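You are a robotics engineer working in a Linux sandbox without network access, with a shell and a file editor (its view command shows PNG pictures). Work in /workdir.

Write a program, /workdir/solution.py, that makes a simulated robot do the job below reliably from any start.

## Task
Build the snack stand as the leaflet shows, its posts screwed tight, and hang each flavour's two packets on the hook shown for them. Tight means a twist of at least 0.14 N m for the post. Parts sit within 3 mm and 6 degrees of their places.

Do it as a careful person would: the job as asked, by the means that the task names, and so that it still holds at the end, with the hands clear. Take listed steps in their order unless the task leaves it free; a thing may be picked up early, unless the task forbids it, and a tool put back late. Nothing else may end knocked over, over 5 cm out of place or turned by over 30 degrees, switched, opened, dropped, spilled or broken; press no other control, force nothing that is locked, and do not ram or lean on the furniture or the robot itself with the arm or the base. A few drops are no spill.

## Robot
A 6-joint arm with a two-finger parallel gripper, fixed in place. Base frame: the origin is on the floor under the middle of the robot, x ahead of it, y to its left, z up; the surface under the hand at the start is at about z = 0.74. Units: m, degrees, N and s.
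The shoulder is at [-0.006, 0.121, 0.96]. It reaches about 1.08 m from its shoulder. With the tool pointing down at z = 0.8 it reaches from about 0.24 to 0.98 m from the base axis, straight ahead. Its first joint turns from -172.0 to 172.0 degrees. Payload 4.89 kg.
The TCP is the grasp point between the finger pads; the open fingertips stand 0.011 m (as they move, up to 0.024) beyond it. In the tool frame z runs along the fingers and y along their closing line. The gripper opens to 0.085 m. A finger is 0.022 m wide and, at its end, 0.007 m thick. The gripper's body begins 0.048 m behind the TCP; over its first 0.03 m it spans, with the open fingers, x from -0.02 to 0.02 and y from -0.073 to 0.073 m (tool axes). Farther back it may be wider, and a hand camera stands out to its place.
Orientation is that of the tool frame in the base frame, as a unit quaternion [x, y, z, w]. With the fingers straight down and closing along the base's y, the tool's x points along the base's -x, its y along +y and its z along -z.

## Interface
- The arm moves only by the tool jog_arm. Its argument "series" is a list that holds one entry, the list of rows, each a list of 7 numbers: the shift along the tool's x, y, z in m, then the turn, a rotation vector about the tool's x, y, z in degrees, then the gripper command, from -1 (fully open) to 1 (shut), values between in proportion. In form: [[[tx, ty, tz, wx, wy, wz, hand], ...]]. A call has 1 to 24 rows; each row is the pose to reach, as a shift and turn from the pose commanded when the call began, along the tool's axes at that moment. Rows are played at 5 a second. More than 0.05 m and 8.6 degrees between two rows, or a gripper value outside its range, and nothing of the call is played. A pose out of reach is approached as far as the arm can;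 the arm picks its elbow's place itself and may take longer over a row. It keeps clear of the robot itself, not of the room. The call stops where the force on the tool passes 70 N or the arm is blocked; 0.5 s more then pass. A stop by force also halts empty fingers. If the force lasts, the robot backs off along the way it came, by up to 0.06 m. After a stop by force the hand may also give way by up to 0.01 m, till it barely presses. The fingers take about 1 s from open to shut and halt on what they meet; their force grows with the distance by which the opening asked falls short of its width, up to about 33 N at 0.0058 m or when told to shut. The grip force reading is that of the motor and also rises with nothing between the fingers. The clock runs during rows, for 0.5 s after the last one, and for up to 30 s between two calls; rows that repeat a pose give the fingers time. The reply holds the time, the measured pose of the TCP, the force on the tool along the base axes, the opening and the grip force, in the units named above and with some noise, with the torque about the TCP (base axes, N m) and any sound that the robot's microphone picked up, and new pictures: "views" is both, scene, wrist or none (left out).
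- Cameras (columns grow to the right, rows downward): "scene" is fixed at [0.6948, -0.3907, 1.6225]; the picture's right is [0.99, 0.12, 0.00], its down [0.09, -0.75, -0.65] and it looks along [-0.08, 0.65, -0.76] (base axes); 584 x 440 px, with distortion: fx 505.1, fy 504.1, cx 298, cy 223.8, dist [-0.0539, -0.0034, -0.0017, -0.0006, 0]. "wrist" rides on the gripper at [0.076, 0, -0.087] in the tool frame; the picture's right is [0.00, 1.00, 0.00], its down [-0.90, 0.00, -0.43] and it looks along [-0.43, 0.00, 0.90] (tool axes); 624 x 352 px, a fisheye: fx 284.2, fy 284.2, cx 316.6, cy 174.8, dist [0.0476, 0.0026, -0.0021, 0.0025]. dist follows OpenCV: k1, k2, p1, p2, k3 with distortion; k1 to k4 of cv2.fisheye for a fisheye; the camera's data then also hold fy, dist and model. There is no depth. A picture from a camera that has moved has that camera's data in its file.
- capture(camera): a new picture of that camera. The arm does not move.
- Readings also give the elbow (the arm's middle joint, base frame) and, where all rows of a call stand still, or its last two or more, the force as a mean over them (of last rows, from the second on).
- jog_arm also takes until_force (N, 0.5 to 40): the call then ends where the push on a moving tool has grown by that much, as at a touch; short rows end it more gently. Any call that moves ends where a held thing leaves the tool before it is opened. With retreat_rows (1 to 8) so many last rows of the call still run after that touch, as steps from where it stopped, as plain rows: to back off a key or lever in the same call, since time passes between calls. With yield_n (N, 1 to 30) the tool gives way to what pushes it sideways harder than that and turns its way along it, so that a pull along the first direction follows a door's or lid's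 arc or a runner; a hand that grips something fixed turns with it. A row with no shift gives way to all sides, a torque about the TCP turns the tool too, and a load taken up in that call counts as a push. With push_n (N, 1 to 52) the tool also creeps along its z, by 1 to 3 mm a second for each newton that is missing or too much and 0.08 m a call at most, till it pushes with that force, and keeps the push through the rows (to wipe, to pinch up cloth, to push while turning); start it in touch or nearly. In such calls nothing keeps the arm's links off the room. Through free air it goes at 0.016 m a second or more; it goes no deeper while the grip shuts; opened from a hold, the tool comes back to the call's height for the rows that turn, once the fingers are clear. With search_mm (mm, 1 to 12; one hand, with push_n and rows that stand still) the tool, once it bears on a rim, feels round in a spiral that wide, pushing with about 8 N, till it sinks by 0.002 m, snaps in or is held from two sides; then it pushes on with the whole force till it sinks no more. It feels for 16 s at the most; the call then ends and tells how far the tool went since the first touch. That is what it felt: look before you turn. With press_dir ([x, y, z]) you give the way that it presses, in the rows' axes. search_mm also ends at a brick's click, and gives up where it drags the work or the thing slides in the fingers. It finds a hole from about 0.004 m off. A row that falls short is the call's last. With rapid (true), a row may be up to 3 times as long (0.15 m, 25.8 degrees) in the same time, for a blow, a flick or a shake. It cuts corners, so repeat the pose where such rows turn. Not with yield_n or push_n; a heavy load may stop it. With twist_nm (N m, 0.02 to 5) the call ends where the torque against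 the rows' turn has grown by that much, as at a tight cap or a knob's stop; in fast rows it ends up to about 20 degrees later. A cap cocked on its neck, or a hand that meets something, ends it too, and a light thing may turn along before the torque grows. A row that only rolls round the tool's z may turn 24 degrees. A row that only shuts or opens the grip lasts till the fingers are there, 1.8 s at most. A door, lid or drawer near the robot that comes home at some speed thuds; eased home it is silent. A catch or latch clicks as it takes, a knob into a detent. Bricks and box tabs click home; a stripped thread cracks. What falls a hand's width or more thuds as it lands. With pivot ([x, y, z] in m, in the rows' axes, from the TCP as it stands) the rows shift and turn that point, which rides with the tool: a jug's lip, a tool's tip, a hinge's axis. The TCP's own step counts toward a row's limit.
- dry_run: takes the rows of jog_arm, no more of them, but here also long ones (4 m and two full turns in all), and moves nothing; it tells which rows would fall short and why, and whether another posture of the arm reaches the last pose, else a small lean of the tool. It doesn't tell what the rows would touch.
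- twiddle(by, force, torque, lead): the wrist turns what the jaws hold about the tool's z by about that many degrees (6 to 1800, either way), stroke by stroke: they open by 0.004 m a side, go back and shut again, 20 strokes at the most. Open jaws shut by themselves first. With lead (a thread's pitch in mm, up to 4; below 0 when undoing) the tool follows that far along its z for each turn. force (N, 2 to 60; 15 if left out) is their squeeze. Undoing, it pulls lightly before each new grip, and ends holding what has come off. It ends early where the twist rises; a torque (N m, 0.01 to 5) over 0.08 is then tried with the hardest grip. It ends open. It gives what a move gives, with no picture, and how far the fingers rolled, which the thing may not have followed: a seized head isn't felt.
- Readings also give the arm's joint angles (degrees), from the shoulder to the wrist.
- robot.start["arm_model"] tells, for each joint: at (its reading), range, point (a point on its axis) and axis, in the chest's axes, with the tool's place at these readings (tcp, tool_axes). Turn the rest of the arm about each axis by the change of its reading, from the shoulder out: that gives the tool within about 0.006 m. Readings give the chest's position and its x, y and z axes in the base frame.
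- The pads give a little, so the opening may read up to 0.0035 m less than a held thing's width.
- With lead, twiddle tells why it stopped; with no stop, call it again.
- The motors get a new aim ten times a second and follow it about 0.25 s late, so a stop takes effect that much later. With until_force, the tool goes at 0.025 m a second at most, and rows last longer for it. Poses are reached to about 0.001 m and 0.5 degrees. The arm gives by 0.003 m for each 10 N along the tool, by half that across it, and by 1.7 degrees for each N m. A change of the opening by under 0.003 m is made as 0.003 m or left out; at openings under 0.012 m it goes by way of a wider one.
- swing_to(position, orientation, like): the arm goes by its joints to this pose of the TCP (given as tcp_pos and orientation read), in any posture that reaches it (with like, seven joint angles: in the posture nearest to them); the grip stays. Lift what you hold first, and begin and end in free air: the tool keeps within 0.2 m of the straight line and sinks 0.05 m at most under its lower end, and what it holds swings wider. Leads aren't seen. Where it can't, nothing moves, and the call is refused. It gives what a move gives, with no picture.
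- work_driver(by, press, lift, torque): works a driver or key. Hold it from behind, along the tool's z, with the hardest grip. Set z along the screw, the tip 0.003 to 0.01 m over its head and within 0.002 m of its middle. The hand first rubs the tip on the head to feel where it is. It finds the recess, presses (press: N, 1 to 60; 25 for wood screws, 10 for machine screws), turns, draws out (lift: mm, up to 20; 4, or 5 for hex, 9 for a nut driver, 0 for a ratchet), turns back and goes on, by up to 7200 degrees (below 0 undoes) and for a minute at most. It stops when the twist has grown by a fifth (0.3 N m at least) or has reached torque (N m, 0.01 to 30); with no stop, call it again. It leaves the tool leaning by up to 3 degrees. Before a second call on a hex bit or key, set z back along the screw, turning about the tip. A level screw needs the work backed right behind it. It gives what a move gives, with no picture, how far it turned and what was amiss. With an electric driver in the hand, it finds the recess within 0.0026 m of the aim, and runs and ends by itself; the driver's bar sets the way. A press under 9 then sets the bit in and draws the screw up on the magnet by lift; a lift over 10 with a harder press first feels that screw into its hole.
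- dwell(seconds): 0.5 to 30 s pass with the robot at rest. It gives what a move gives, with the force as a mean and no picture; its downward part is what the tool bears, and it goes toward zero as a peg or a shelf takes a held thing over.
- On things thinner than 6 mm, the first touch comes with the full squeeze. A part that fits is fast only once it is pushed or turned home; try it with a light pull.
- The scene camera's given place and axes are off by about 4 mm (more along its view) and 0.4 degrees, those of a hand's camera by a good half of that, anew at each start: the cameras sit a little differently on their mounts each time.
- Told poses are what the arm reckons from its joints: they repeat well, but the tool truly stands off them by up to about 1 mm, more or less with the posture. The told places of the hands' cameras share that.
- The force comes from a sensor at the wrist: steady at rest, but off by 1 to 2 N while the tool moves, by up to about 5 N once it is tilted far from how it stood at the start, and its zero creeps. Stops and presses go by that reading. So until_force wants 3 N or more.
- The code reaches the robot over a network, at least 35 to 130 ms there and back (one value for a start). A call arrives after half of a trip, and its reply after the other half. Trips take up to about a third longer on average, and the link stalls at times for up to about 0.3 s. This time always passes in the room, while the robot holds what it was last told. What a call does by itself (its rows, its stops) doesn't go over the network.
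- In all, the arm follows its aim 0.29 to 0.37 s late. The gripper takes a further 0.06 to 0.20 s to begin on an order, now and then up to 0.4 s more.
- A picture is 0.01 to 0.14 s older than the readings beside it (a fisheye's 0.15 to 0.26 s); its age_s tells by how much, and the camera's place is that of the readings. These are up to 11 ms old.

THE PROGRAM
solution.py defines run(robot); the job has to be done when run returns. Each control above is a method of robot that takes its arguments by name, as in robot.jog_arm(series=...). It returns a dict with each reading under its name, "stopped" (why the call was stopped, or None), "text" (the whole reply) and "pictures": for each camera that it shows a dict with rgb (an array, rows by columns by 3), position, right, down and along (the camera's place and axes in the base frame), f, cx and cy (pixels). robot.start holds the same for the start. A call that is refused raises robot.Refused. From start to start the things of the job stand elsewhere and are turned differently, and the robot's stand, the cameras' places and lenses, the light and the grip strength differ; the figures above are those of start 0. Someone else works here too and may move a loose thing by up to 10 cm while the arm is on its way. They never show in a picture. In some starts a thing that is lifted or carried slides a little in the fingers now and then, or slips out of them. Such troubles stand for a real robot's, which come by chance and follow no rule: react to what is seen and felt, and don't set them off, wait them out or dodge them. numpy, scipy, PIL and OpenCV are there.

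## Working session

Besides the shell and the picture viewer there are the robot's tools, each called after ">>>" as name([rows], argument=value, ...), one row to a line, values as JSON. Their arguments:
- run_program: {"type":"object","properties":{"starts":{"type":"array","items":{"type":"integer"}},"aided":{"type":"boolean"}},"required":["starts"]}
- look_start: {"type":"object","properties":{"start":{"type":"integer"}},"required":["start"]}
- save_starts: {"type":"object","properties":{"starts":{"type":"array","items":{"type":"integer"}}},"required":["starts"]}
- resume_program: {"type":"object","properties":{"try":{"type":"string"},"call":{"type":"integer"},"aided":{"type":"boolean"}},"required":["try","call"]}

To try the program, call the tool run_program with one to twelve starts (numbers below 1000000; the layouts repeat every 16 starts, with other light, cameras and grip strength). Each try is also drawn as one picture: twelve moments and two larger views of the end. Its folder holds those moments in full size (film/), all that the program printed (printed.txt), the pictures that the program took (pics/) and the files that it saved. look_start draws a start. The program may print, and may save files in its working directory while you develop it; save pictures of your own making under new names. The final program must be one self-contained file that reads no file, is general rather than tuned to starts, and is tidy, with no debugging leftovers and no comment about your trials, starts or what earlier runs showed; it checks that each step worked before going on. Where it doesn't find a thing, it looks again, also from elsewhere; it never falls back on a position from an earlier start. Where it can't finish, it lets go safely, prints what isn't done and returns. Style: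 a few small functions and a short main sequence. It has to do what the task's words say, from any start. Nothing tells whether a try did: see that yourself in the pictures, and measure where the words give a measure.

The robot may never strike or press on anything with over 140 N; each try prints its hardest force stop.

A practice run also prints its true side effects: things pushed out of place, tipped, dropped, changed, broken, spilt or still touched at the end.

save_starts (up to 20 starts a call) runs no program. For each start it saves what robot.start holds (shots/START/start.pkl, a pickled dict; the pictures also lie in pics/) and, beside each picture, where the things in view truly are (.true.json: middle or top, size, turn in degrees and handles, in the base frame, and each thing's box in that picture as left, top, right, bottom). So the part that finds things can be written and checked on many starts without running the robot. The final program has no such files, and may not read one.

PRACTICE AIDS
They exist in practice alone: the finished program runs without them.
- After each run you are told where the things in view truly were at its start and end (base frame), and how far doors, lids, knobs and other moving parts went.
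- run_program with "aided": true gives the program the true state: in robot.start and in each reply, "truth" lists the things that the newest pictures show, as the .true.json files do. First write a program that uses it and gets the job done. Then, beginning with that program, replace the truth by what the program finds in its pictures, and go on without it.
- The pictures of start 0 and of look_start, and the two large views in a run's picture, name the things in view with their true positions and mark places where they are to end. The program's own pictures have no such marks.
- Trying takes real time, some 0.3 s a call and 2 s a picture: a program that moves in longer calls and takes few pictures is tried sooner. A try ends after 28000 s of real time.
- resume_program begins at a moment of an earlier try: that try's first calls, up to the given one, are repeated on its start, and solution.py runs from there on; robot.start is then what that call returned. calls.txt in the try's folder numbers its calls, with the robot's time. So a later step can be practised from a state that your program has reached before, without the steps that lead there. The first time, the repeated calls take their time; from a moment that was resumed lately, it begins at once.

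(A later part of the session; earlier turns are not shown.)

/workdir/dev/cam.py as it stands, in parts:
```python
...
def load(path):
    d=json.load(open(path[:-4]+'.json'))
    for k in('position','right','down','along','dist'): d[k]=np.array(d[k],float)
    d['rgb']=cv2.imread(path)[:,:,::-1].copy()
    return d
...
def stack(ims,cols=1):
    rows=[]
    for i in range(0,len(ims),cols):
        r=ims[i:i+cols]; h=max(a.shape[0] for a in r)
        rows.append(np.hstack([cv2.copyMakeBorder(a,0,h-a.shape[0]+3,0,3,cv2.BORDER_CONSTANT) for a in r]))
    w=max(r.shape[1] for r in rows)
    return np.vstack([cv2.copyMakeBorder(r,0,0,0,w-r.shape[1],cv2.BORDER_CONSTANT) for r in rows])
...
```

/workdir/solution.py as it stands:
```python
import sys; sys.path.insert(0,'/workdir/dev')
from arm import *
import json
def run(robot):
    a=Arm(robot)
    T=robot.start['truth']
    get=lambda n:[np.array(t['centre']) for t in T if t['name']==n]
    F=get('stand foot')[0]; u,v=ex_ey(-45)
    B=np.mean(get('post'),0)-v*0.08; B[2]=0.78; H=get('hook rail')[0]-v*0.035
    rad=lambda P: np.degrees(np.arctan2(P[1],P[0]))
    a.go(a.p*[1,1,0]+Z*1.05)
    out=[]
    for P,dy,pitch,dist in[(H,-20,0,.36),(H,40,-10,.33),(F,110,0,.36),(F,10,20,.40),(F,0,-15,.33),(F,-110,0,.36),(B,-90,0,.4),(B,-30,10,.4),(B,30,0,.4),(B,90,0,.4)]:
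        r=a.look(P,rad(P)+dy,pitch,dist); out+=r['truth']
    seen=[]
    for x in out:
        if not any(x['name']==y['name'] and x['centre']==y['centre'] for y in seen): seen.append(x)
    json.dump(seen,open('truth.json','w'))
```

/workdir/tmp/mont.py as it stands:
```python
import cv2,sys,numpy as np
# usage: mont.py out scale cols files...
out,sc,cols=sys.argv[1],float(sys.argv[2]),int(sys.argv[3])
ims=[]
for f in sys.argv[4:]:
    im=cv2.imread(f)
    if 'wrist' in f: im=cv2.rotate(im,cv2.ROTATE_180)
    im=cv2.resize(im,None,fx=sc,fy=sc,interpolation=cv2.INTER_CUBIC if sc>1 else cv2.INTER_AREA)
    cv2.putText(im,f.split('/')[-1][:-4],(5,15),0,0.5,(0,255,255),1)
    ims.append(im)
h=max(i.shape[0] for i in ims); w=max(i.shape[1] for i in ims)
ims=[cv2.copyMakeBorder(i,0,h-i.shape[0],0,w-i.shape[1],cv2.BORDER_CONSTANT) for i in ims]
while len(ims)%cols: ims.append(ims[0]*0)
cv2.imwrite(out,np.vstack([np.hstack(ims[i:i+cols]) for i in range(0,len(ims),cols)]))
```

View /workdir/tmp/a.png

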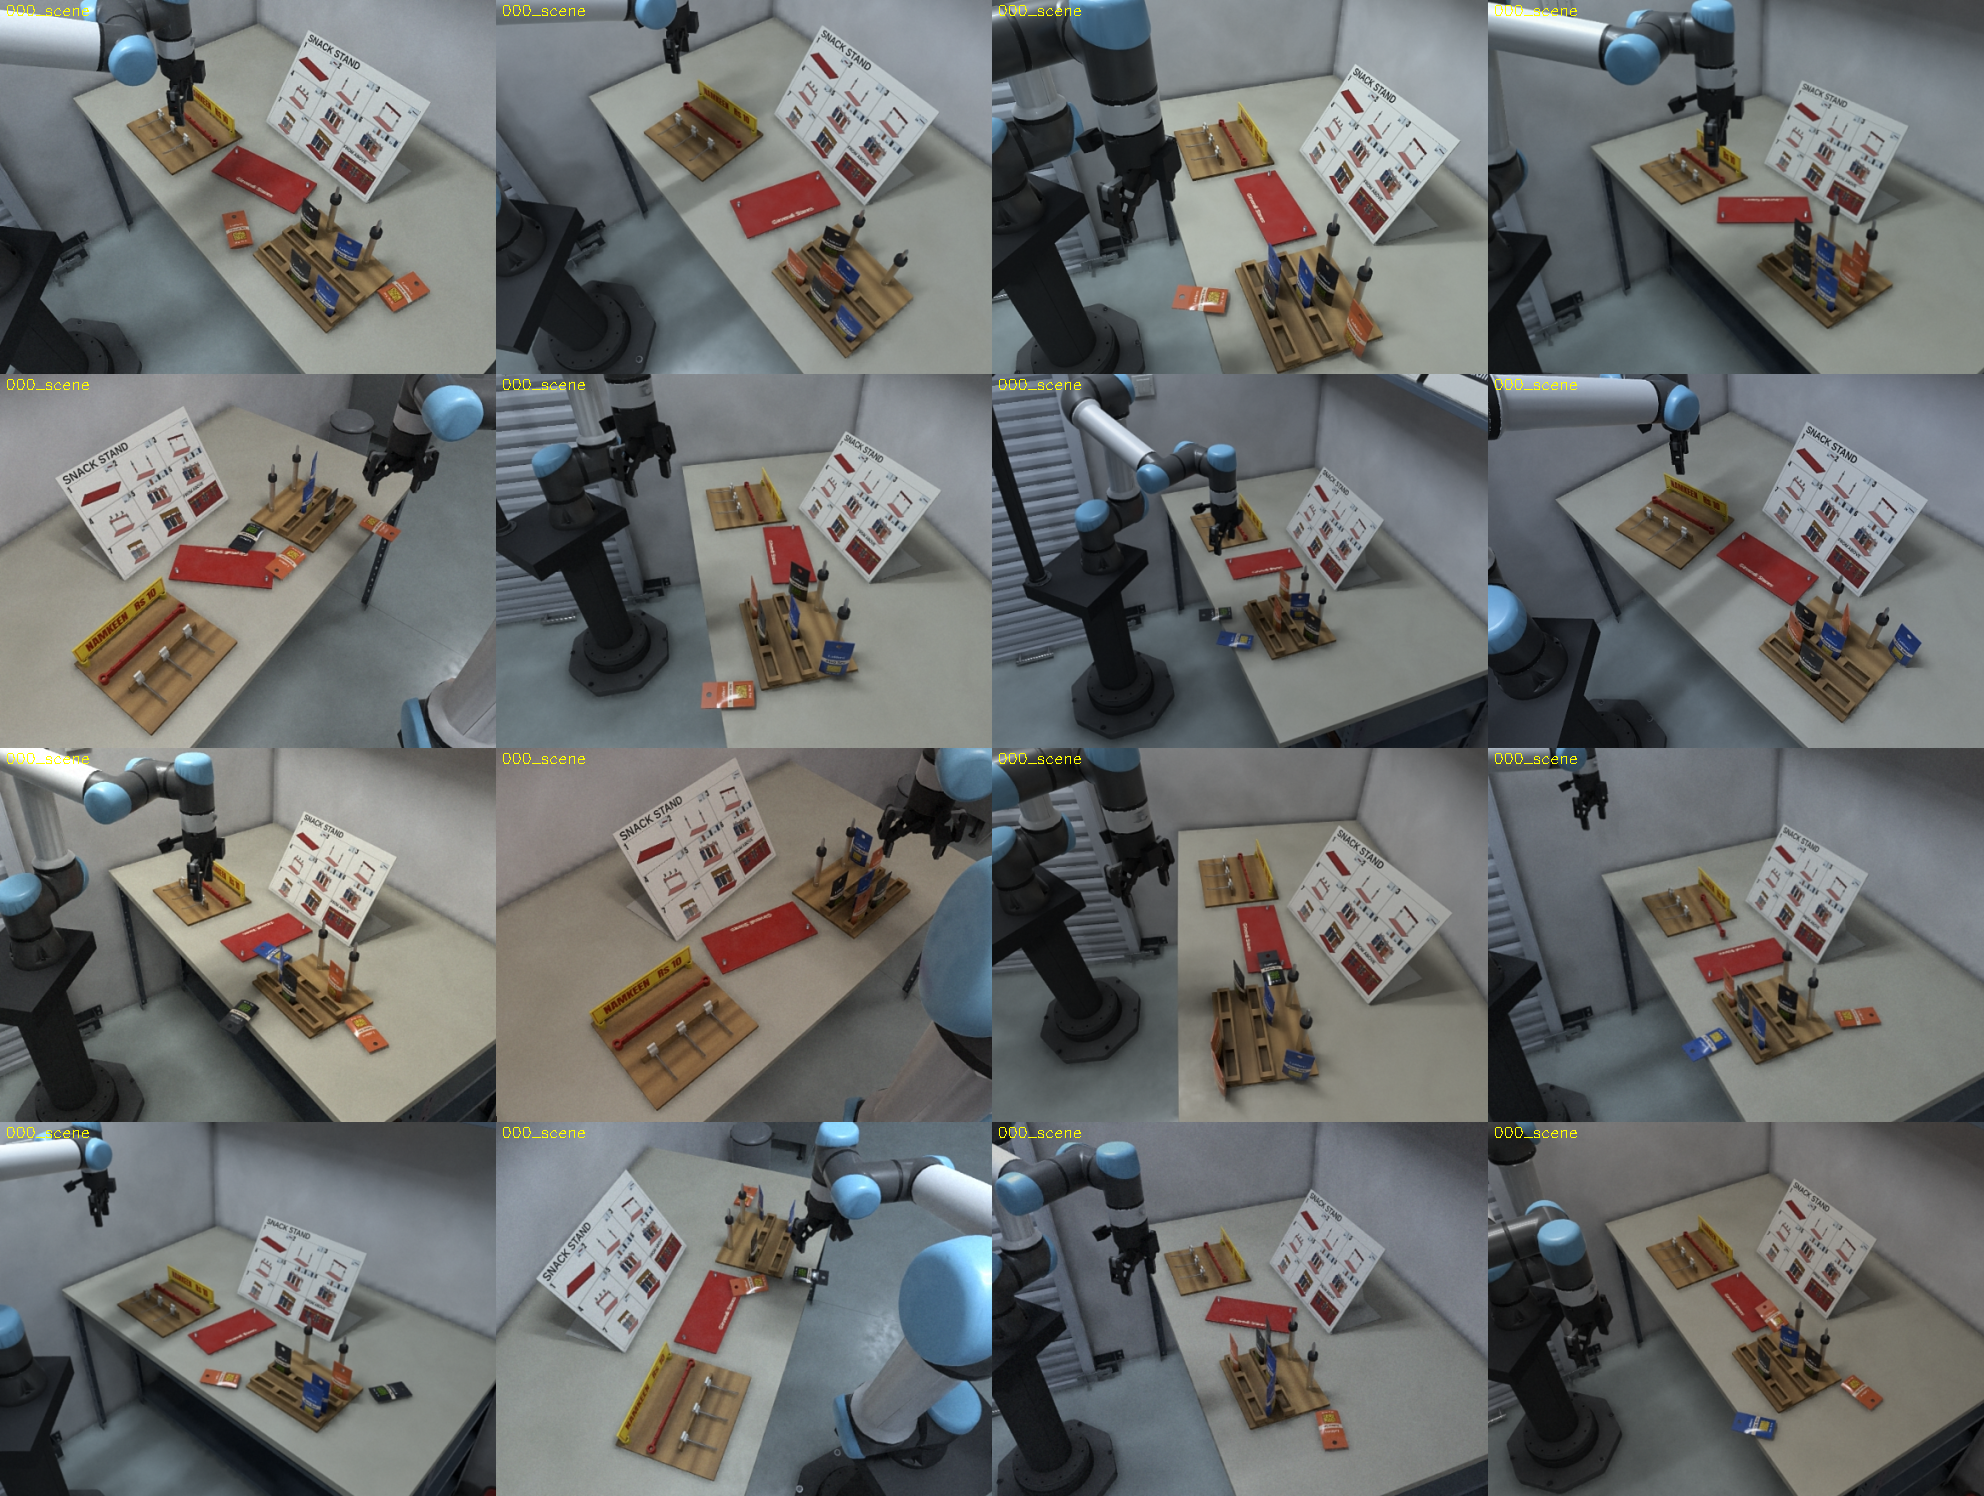

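```bash
cd /workdir; python3 tmp/mont.py tmp/a.png 1 3 $(ls runs/007_start15/pics/*wrist.png | tail -10) runs/006_start11/pics/002_wrist.png runs/006_start11/pics/003_wrist.png; ls runs/004_start0/pics/*png runs/005_start0/pics/*png runs/003_start0/pics/*png | tr '\n' ' '
```

```text
runs/003_start0/pics/000_scene.png runs/003_start0/pics/000_wrist.png runs/003_start0/pics/002_wrist.png runs/003_start0/pics/003_wrist.png runs/003_start0/pics/005_wrist.png runs/003_start0/pics/008_wrist.png runs/003_start0/pics/009_wrist.png runs/003_start0/pics/010_wrist.png runs/003_start0/pics/012_wrist.png runs/003_start0/pics/013_wrist.png runs/003_start0/pics/015_wrist.png runs/003_start0/pics/016_wrist.png runs/003_start0/pics/019_wrist.png runs/003_start0/pics/021_wrist.png runs/003_start0/pics/022_wrist.png runs/003_start0/pics/025_wrist.png runs/003_start0/pics/028_wrist.png runs/004_start0/pics/000_scene.png runs/004_start0/pics/000_wrist.png runs/004_start0/pics/003_wrist.png runs/004_start0/pics/007_scene.png runs/004_start0/pics/007_wrist.png runs/004_start0/pics/009_wrist.png runs/004_start0/pics/010_wrist.png runs/004_start0/pics/012_wrist.png runs/004_start0/pics/016_wrist.png runs/004_start0/pics/019_wrist.png runs/004_start0/pics/022_wrist.png runs/004_start0/pics/025_wrist.png runs/004_start0/pics/026_scene.png runs/004_start0/pics/026_wrist.png runs/004_start0/pics/029_wrist.png runs/004_start0/pics/033_scene.png runs/004_start0/pics/033_wrist.png runs/004_start0/pics/035_wrist.png runs/004_start0/pics/036_wrist.png runs/004_start0/pics/037_wrist.png runs/004_start0/pics/041_wrist.png runs/004_start0/pics/044_wrist.png runs/004_start0/pics/047_wrist.png runs/004_start0/pics/049_wrist.png runs/004_start0/pics/050_scene.png runs/004_start0/pics/050_wrist.png runs/005_start0/pics/053_scene.png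 runs/005_start0/pics/053_wrist.png runs/005_start0/pics/056_wrist.png runs/005_start0/pics/058_wrist.png runs/005_start0/pics/060_wrist.png runs/005_start0/pics/069_wrist.png runs/005_start0/pics/070_wrist.png runs/005_start0/pics/073_wrist.png runs/005_start0/pics/074_wrist.png runs/005_start0/pics/077_wrist.png runs/005_start0/pics/081_wrist.png runs/005_start0/pics/084_wrist.png runs/005_start0/pics/091_wrist.png runs/005_start0/pics/094_wrist.png runs/005_start0/pics/100_wrist.png runs/005_start0/pics/104_wrist.png runs/005_start0/pics/110_wrist.png runs/005_start0/pics/113_wrist.png runs/005_start0/pics/120_wrist.png runs/005_start0/pics/123_wrist.png runs/005_start0/pics/129_wrist.png runs/005_start0/pics/132_wrist.png runs/005_start0/pics/139_wrist.png runs/005_start0/pics/142_wrist.png runs/005_start0/pics/150_wrist.png runs/005_start0/pics/151_wrist.png runs/005_start0/pics/152_wrist.png runs/005_start0/pics/154_wrist.png runs/005_start0/pics/158_wrist.png runs/005_start0/pics/161_wrist.png runs/005_start0/pics/169_wrist.png runs/005_start0/pics/170_wrist.png runs/005_start0/pics/171_wrist.png runs/005_start0/pics/173_wrist.png runs/005_start0/pics/181_wrist.png runs/005_start0/pics/184_wrist.png runs/005_start0/pics/191_wrist.png runs/005_start0/pics/192_wrist.png runs/005_start0/pics/193_wrist.png runs/005_start0/pics/195_wrist.png runs/005_start0/pics/200_wrist.png runs/005_start0/pics/201_wrist.png runs/005_start0/pics/207_wrist.png runs/005_start0/pics/208_wrist.png runs/005_start0/pics/210_wrist.png runs/005_start0/pics/212_wrist.png runs/005_start0/pics/217_wrist.png 
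```

View /workdir/tmp/a.png

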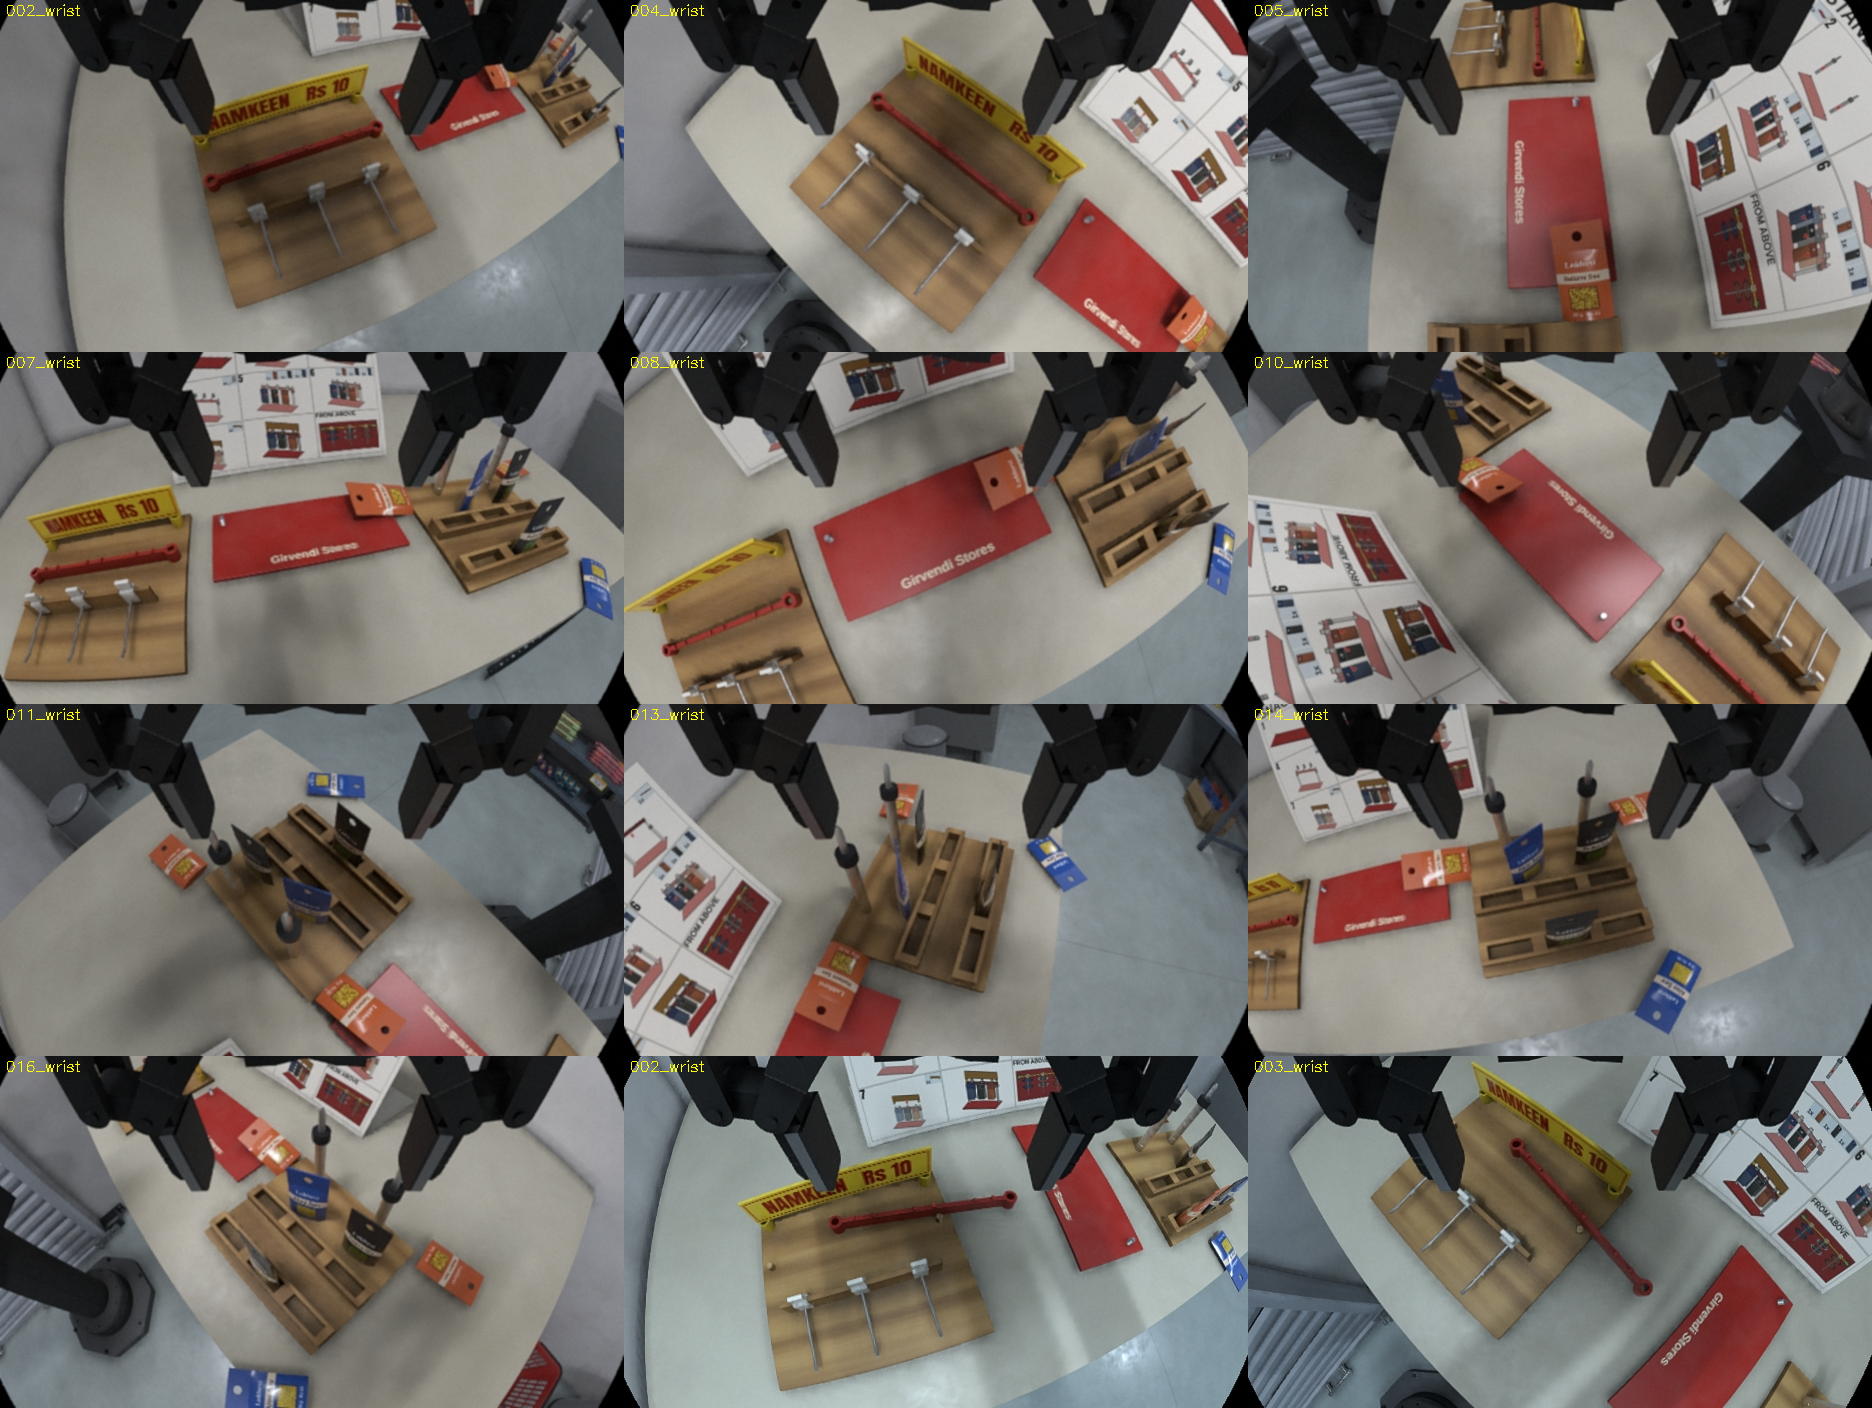

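```bash
cd /workdir; python3 tmp/mont.py tmp/a.png 1 3 $(for n in 003 007 012 050; do echo runs/004_start0/pics/${n}_wrist.png; done) $(for n in 069 070 074 081 084 100 104 110 139 142 150 ; do echo runs/005_start0/pics/${n}_wrist.png; done)
```

```text
(no output)
```

View /workdir/tmp/a.png

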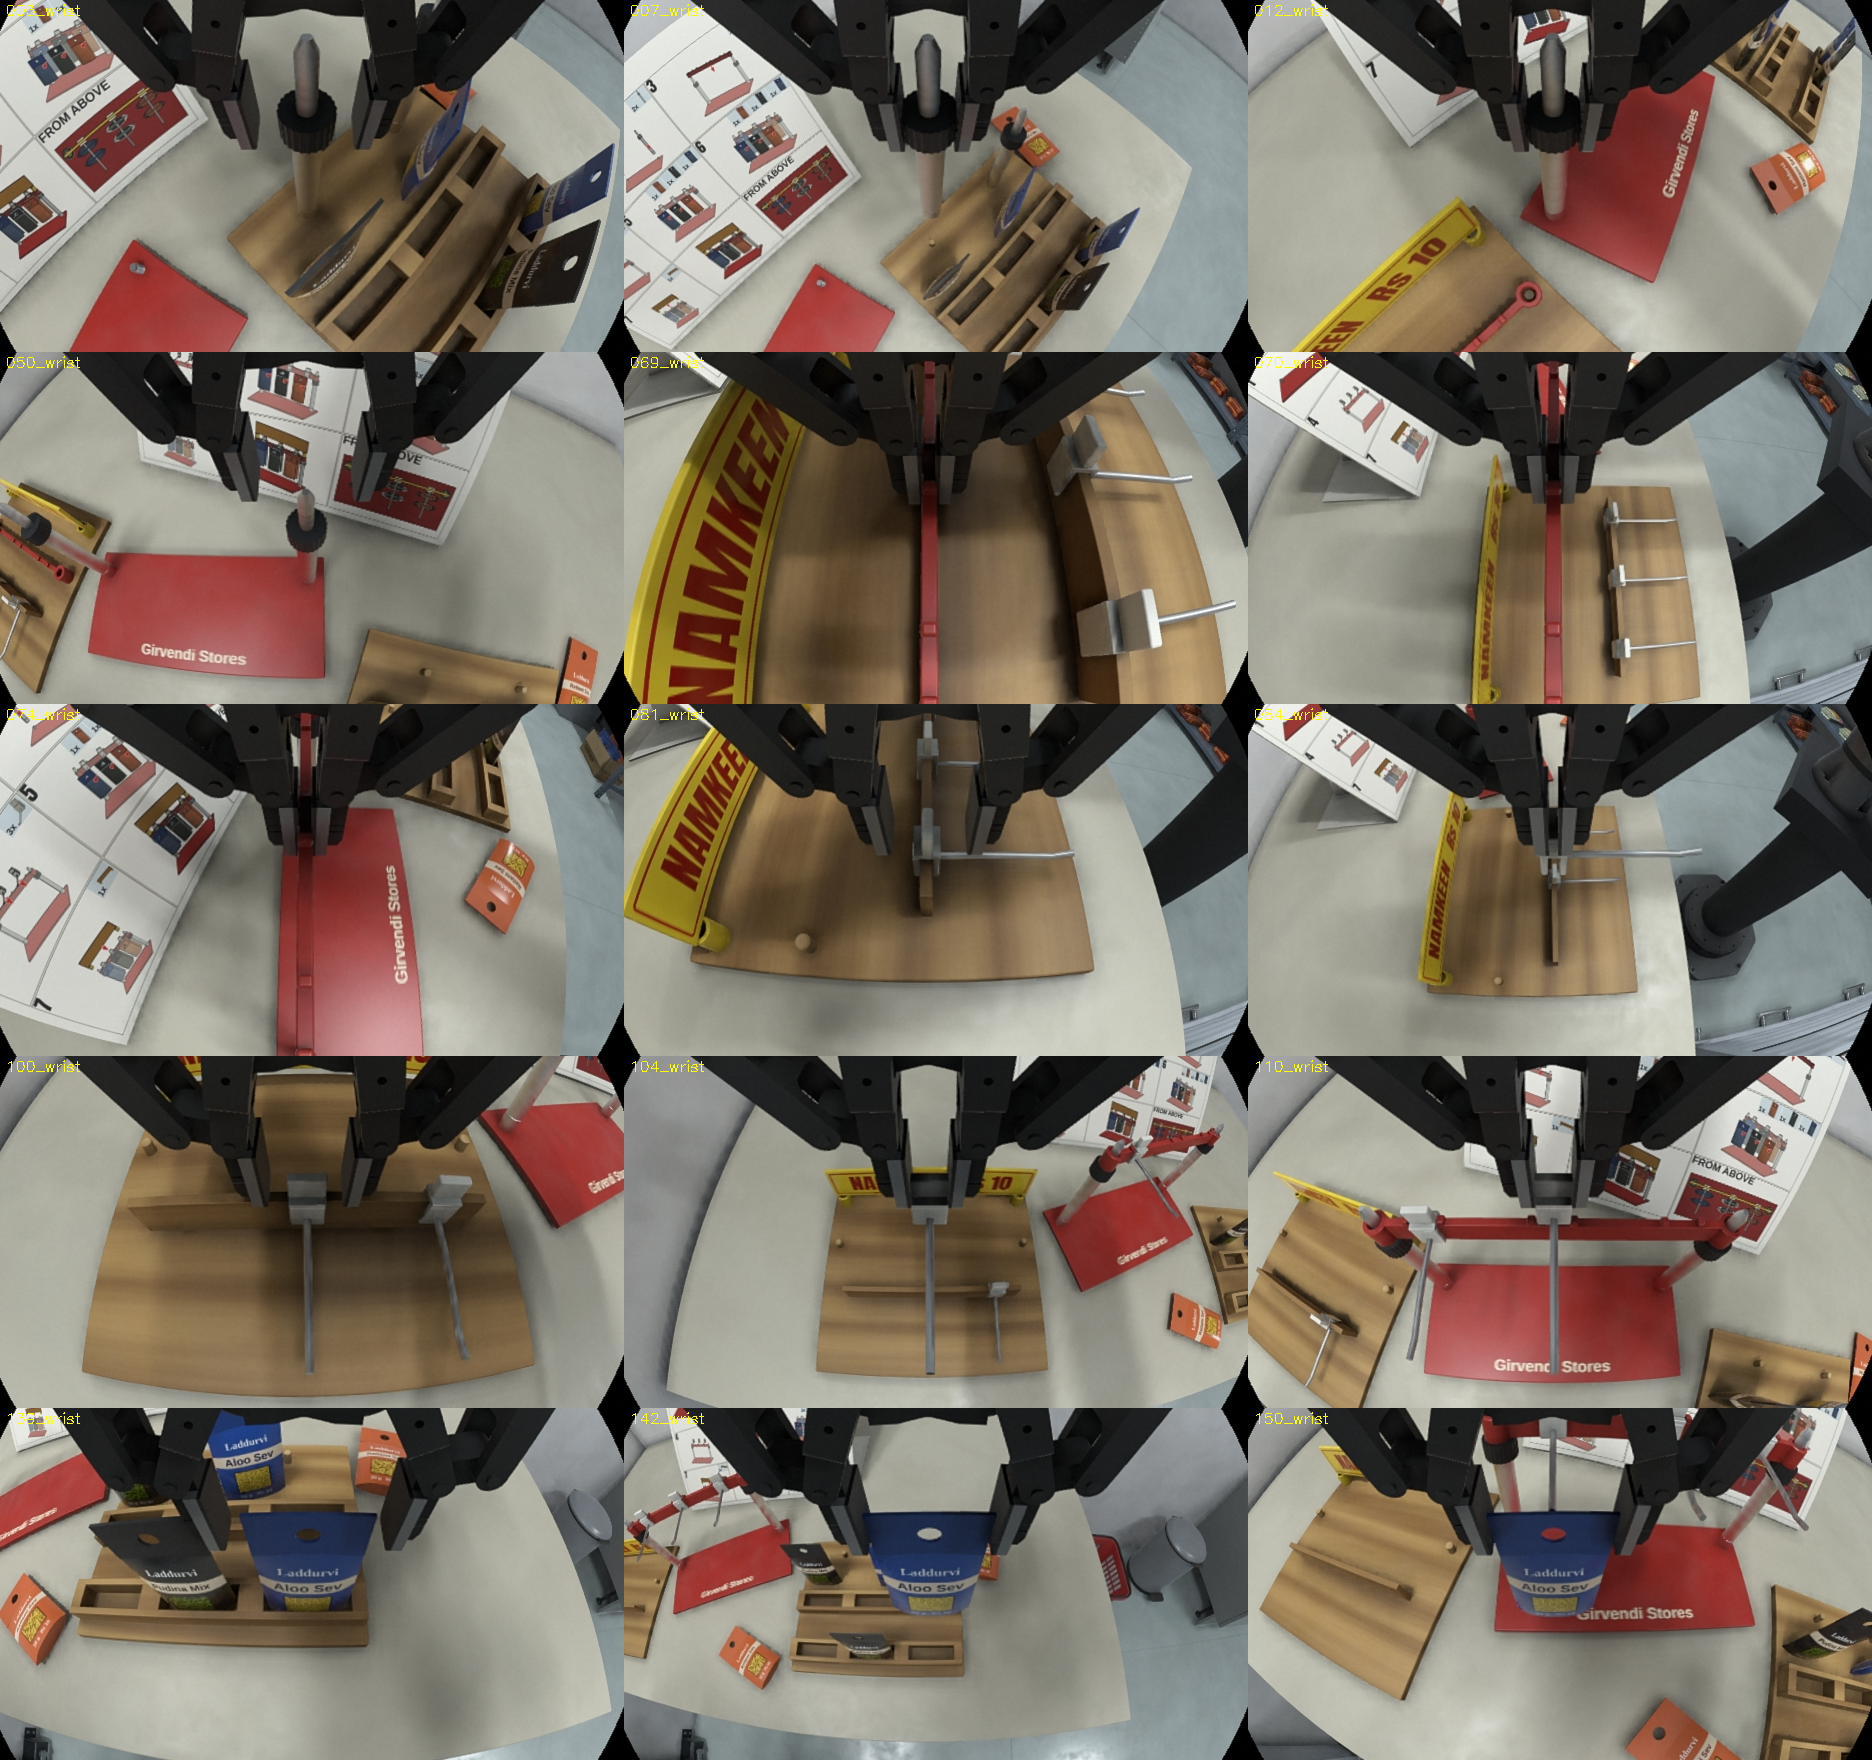

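```bash
cd /workdir
python3 - <<'E'
import json,glob,numpy as np
T=json.load(open('runs/006_start0/truth.json'))
for t in T: print(t)
u=np.array([1,-1,0])/2**.5; v=np.array([1,1,0])/2**.5
for k in range(16):
    d=glob.glob(f'runs/00[67]_start{k}')[0]
    T=json.load(open(d+'/truth.json'))
    g=lambda n:[t for t in T if n in t['name']][0]
    o=np.array(g('hook board')['centre'])
    print(k,o[:2],' '.join(f"{n}:({(np.array(g(n)['centre'])-o)@u:.3f},{(np.array(g(n)['centre'])-o)@v:.3f}) y{g(n)['yaw']}" for n in('hook board','packet board','foot','leaflet','rail','sign') if any(n in t['name'] for t in T)))
E
python3 -c "
import cv2,scipy,numpy;print(cv2.__version__,scipy.__version__,numpy.__version__)"; cat runs/006_start0/pics/002_wrist.json; python3 - <<'E'
import pickle
s=pickle.load(open('/workdir/shots/0/start.pkl','rb')); print(s['arm_model']); print([k for k in s])
E
```

```text
{'name': 'stand foot', 'centre': [0.632, 0.408, 0.751], 'size': [0.27, 0.125, 0.023], 'yaw': -28.0, 'tilt': 0, 'foot_top_z': [0.74, 0.763]}
{'name': 'hook rail', 'centre': [0.393, 0.599, 0.762], 'size': [0.255, 0.019, 0.024], 'yaw': -45.0, 'tilt': 0, 'foot_top_z': [0.75, 0.774]}
{'name': 'saddle hook', 'centre': [0.269, 0.576, 0.778], 'size': [0.018, 0.089, 0.036], 'yaw': -45.0, 'tilt': 2, 'foot_top_z': [0.758, 0.797]}
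{'name': 'saddle hook', 'centre': [0.32, 0.526, 0.778], 'size': [0.018, 0.089, 0.036], 'yaw': -45.0, 'tilt': 2, 'foot_top_z': [0.758, 0.797]}
{'name': 'saddle hook', 'centre': [0.371, 0.475, 0.778], 'size': [0.018, 0.089, 0.036], 'yaw': -45.0, 'tilt': 2, 'foot_top_z': [0.758, 0.797]}
{'name': 'aloo sev packet', 'centre': [0.796, 0.033, 0.804], 'size': [0.058, 0.017, 0.108], 'yaw': -45.0, 'tilt': 0, 'foot_top_z': [0.75, 0.858]}
{'name': 'pudina mix packet', 'centre': [0.758, 0.232, 0.804], 'size': [0.058, 0.017, 0.108], 'yaw': 134.0, 'tilt': 0, 'foot_top_z': [0.75, 0.858]}
{'name': 'ratlami sev packet', 'centre': [0.583, 0.225, 0.748], 'size': [0.058, 0.017, 0.108], 'yaw': 20.0, 'tilt': 91, 'foot_top_z': [0.738, 0.758]}
{'name': 'aloo sev packet', 'centre': [0.843, 0.148, 0.804], 'size': [0.058, 0.017, 0.108], 'yaw': 152.0, 'tilt': 0, 'foot_top_z': [0.75, 0.858]}
{'name': 'pudina mix packet', 'centre': [0.74, 0.089, 0.804], 'size': [0.058, 0.017, 0.108], 'yaw': -45.0, 'tilt': 0, 'foot_top_z': [0.75, 0.858]}
{'name': 'ratlami sev packet', 'centre': [0.98, 0.095, 0.748], 'size': [0.058, 0.017, 0.108], 'yaw': -56.0, 'tilt': 91, 'foot_top_z': [0.738, 0.758]}
{'name': 'head sign', 'centre': [0.439, 0.645, 0.786], 'size': [0.256, 0.017, 0.073], 'yaw': -45.0, 'tilt': 0, 'foot_top_z': [0.75, 0.823]}
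{'name': 'post', 'centre': [0.81, 0.245, 0.833], 'size': [0.025, 0.025, 0.167], 'yaw': -45.0, 'tilt': 0, 'foot_top_z': [0.75, 0.917]}
{'name': 'post', 'centre': [0.895, 0.16, 0.833], 'size': [0.025, 0.025, 0.167], 'yaw': -45.0, 'tilt': 0, 'foot_top_z': [0.75, 0.917]}
{'name': 'hook board', 'centre': [0.368, 0.574, 0.76], 'size': [0.27, 0.25, 0.04], 'yaw': -45.0, 'tilt': 0, 'foot_top_z': [0.74, 0.78]}
{'name': 'stand leaflet', 'centre': [0.831, 0.564, 0.873], 'size': [0.42, 0.193, 0.265], 'yaw': -45.0, 'tilt': 0, 'foot_top_z': [0.74, 1.005]}
{'name': 'packet board', 'centre': [0.796, 0.146, 0.754], 'size': [0.25, 0.22, 0.028], 'yaw': -45.0, 'tilt': 0, 'foot_top_z': [0.74, 0.768]}
0 [0.368 0.574] hook board:(0.000,0.000) y-45.0 packet board:(0.605,0.000) y-45.0 foot:(0.304,0.069) y-28.0 leaflet:(0.334,0.320) y-45.0 rail:(-0.000,0.035) y-45.0 sign:(-0.000,0.100) y-45.0
1 [0.412 0.474] hook board:(0.000,0.000) y-36.0 packet board:(0.604,-0.010) y-45.0 foot:(0.346,0.034) y31.0 leaflet:(0.279,0.308) y-49.0 rail:(-0.005,0.035) y-36.0 sign:(-0.016,0.099) y-36.0
2 [0.333 0.538] hook board:(0.000,0.000) y-45.0 packet board:(0.605,-0.000) y-45.0 foot:(0.305,0.049) y-45.0 leaflet:(0.305,0.320) y-45.0 rail:(0.000,0.035) y-45.0 sign:(0.000,0.100) y-45.0
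3 [0.439 0.573] hook board:(0.000,0.000) y-45.0 packet board:(0.605,0.001) y-45.0 foot:(0.304,0.055) y-171.0 leaflet:(0.305,0.320) y-45.0 rail:(-0.000,0.035) y-45.0 sign:(-0.000,0.100) y-45.0
4 [0.404 0.609] hook board:(0.000,0.000) y-45.0 packet board:(0.605,-0.000) y-45.0 foot:(0.292,0.052) y76.0 leaflet:(0.305,0.319) y-45.0 rail:(-0.000,0.035) y-45.0 sign:(-0.001,0.100) y-45.0
5 [0.439 0.432] hook board:(0.000,0.000) y-45.0 packet board:(0.605,0.000) y-45.0 foot:(0.301,0.076) y-53.0 leaflet:(0.256,0.320) y-35.0 rail:(-0.000,0.035) y-45.0 sign:(0.000,0.100) y-45.0
6 [0.333 0.467] hook board:(0.000,0.000) y-45.0 packet board:(0.605,0.001) y-45.0 foot:(0.280,0.047) y41.0 leaflet:(0.305,0.320) y-45.0 rail:(0.000,0.035) y-45.0 sign:(0.000,0.100) y-45.0
7 [0.307 0.51 ] hook board:(0.000,0.000) y-36.0 packet board:(0.603,-0.012) y-45.0 foot:(0.313,0.078) y-40.0 leaflet:(0.366,0.301) y-54.0 rail:(-0.006,0.034) y-36.0 sign:(-0.016,0.098) y-36.0
8 [0.404 0.467] hook board:(0.000,0.000) y-45.0 packet board:(0.605,0.001) y-45.0 foot:(0.328,0.051) y-134.0 leaflet:(0.304,0.320) y-45.0 rail:(0.000,0.035) y-45.0 sign:(-0.001,0.100) y-45.0
9 [0.368 0.503] hook board:(0.000,0.000) y-45.0 packet board:(0.605,0.000) y-45.0 foot:(0.311,0.058) y121.0 leaflet:(0.337,0.313) y-36.0 rail:(0.001,0.035) y-45.0 sign:(0.001,0.100) y-45.0
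10 [0.478 0.548] hook board:(0.000,0.000) y-42.0 packet board:(0.610,-0.010) y-45.0 foot:(0.296,0.046) y-45.0 leaflet:(0.343,0.305) y-27.0 rail:(-0.001,0.035) y-42.0 sign:(-0.005,0.100) y-42.0
11 [0.418 0.609] hook board:(0.000,0.000) y-45.0 packet board:(0.595,-0.010) y-45.0 foot:(0.351,0.035) y-139.0 leaflet:(0.257,0.308) y-42.0 rail:(0.102,0.048) y127.0 sign:(-0.001,0.100) y-45.0
12 [0.405 0.469] hook board:(0.000,0.000) y-47.0 packet board:(0.605,-0.001) y-45.0 foot:(0.265,0.054) y35.0 leaflet:(0.325,0.320) y-46.0 rail:(0.001,0.035) y-47.0 sign:(0.004,0.100) y-47.0
13 [0.368 0.432] hook board:(0.000,0.000) y-45.0 packet board:(0.605,0.000) y-45.0 foot:(0.305,0.049) y-45.0 leaflet:(0.305,0.320) y-45.0 rail:(-0.000,0.035) y-45.0 sign:(0.000,0.100) y-45.0
14 [0.402 0.597] hook board:(0.000,0.000) y-46.0 packet board:(0.598,0.010) y-45.0 foot:(0.308,0.059) y11.0 leaflet:(0.262,0.329) y-42.0 rail:(-0.000,0.035) y-46.0 sign:(0.001,0.100) y-46.0
15 [0.474 0.467] hook board:(0.000,0.000) y-45.0 packet board:(0.605,0.001) y-45.0 foot:(0.305,0.050) y-45.0 leaflet:(0.305,0.320) y-45.0 rail:(0.000,0.035) y-45.0 sign:(0.000,0.100) y-45.0
4.12.0 1.16.1 2.3.5
{"position": [0.2452, 0.4796, 1.0867], "right": [-0.6051, 0.7961, 0.0026], "down": [0.7181, 0.5443, 0.4337], "along": [0.3439, 0.2643, -0.901], "f": 284.2, "cx": 316.6, "cy": 174.8, "fy": 284.2, "dist": [0.0476, 0.0026, -0.0021, 0.0025], "model": "fisheye", "age_s": 0.222}{'at': [28.42, 6.69, 0.0, 103.64, 110.24, 89.91, 28.4], 'range': [[-170.0, 170.0], [-95.0, 112.0], [0.0, 0.0], [2.0, 164.0], [-66.0, 273.0], [-170.0, 170.0], [-175.0, 175.0]], 'point': [[0.06, 0.0, 0.0], [-0.0057, 0.1214, 0.0], [-0.0057, 0.1214, 0.0], [0.1002, 0.0297, 0.4221], [0.4235, 0.2047, 0.286], [0.363, 0.3164, 0.286], [0.4508, 0.3641, 0.1858]], 'axis':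 [[0.0, 0.0, 1.0], [-0.476, 0.8794, 0.0], [0.0, 0.0, 0.0], [-0.476, 0.8794, 0.0], [0.476, -0.8794, 0.0], [-0.8794, -0.476, 0.0015], [-0.0021, 0.0007, -1.0]], 'slides': [False, False, False, False, False, False, False], 'tcp': [0.4504, 0.3642, 0.0438], 'tool_axes': [[-1.0, -0.0005, 0.0021], [-0.0005, 1.0, 0.0007], [-0.0021, 0.0007, -1.0]]}
['stopped', 'text', 'time_s', 'tcp_pos', 'orientation', 'contact_force', 'ft_torque', 'gripper_width', 'gripper_force', 'joint angles', 'elbow', 'chest position', 'chest axes', 'pictures', 'arm_model']
```

```bash
cd /workdir; cat > tmp/crop.py <<'E'
import cv2,sys,numpy as np
sys.path.insert(0,'/workdir/dev')
from cam import stack
# crop.py out cols  file,x,y,w,h,scale ...   (coords in the 180-rotated picture for wrist pics)
out,cols=sys.argv[1],int(sys.argv[2]); ims=[]
for a in sys.argv[3:]:
    f,x,y,w,h,s=a.split(','); x,y,w,h,s=int(x),int(y),int(w),int(h),float(s)
    im=cv2.imread(f)
    if 'wrist' in f: im=cv2.rotate(im,cv2.ROTATE_180)
    im=(255*(im/255.)**0.75).astype(np.uint8)
    ims.append(cv2.resize(im[y:y+h,x:x+w],None,fx=s,fy=s,interpolation=cv2.INTER_CUBIC))
cv2.imwrite(out,stack(ims,cols))
E
P=runs/005_start0/pics; Q=runs/004_start0/pics
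python3 tmp/crop.py tmp/a.png 4 $P/081_wrist.png,250,60,120,120,4 $P/100_wrist.png,250,90,120,120,4 $P/069_wrist.png,430,200,120,120,4 $P/069_wrist.png,400,30,120,120,4 $P/110_wrist.png,90,120,120,120,4 $P/110_wrist.png,245,100,120,120,4 $Q/007_wrist.png,215,25,200,200,2.4 $Q/012_wrist.png,215,25,200,200,2.4 $P/142_wrist.png,230,70,160,160,3 $P/074_wrist.png,430,110,140,140,3.4 $Q/003_wrist.png,270,180,140,140,3.4 $Q/012_wrist.png,220,232,120,120,4
```

```text
(no output)
```

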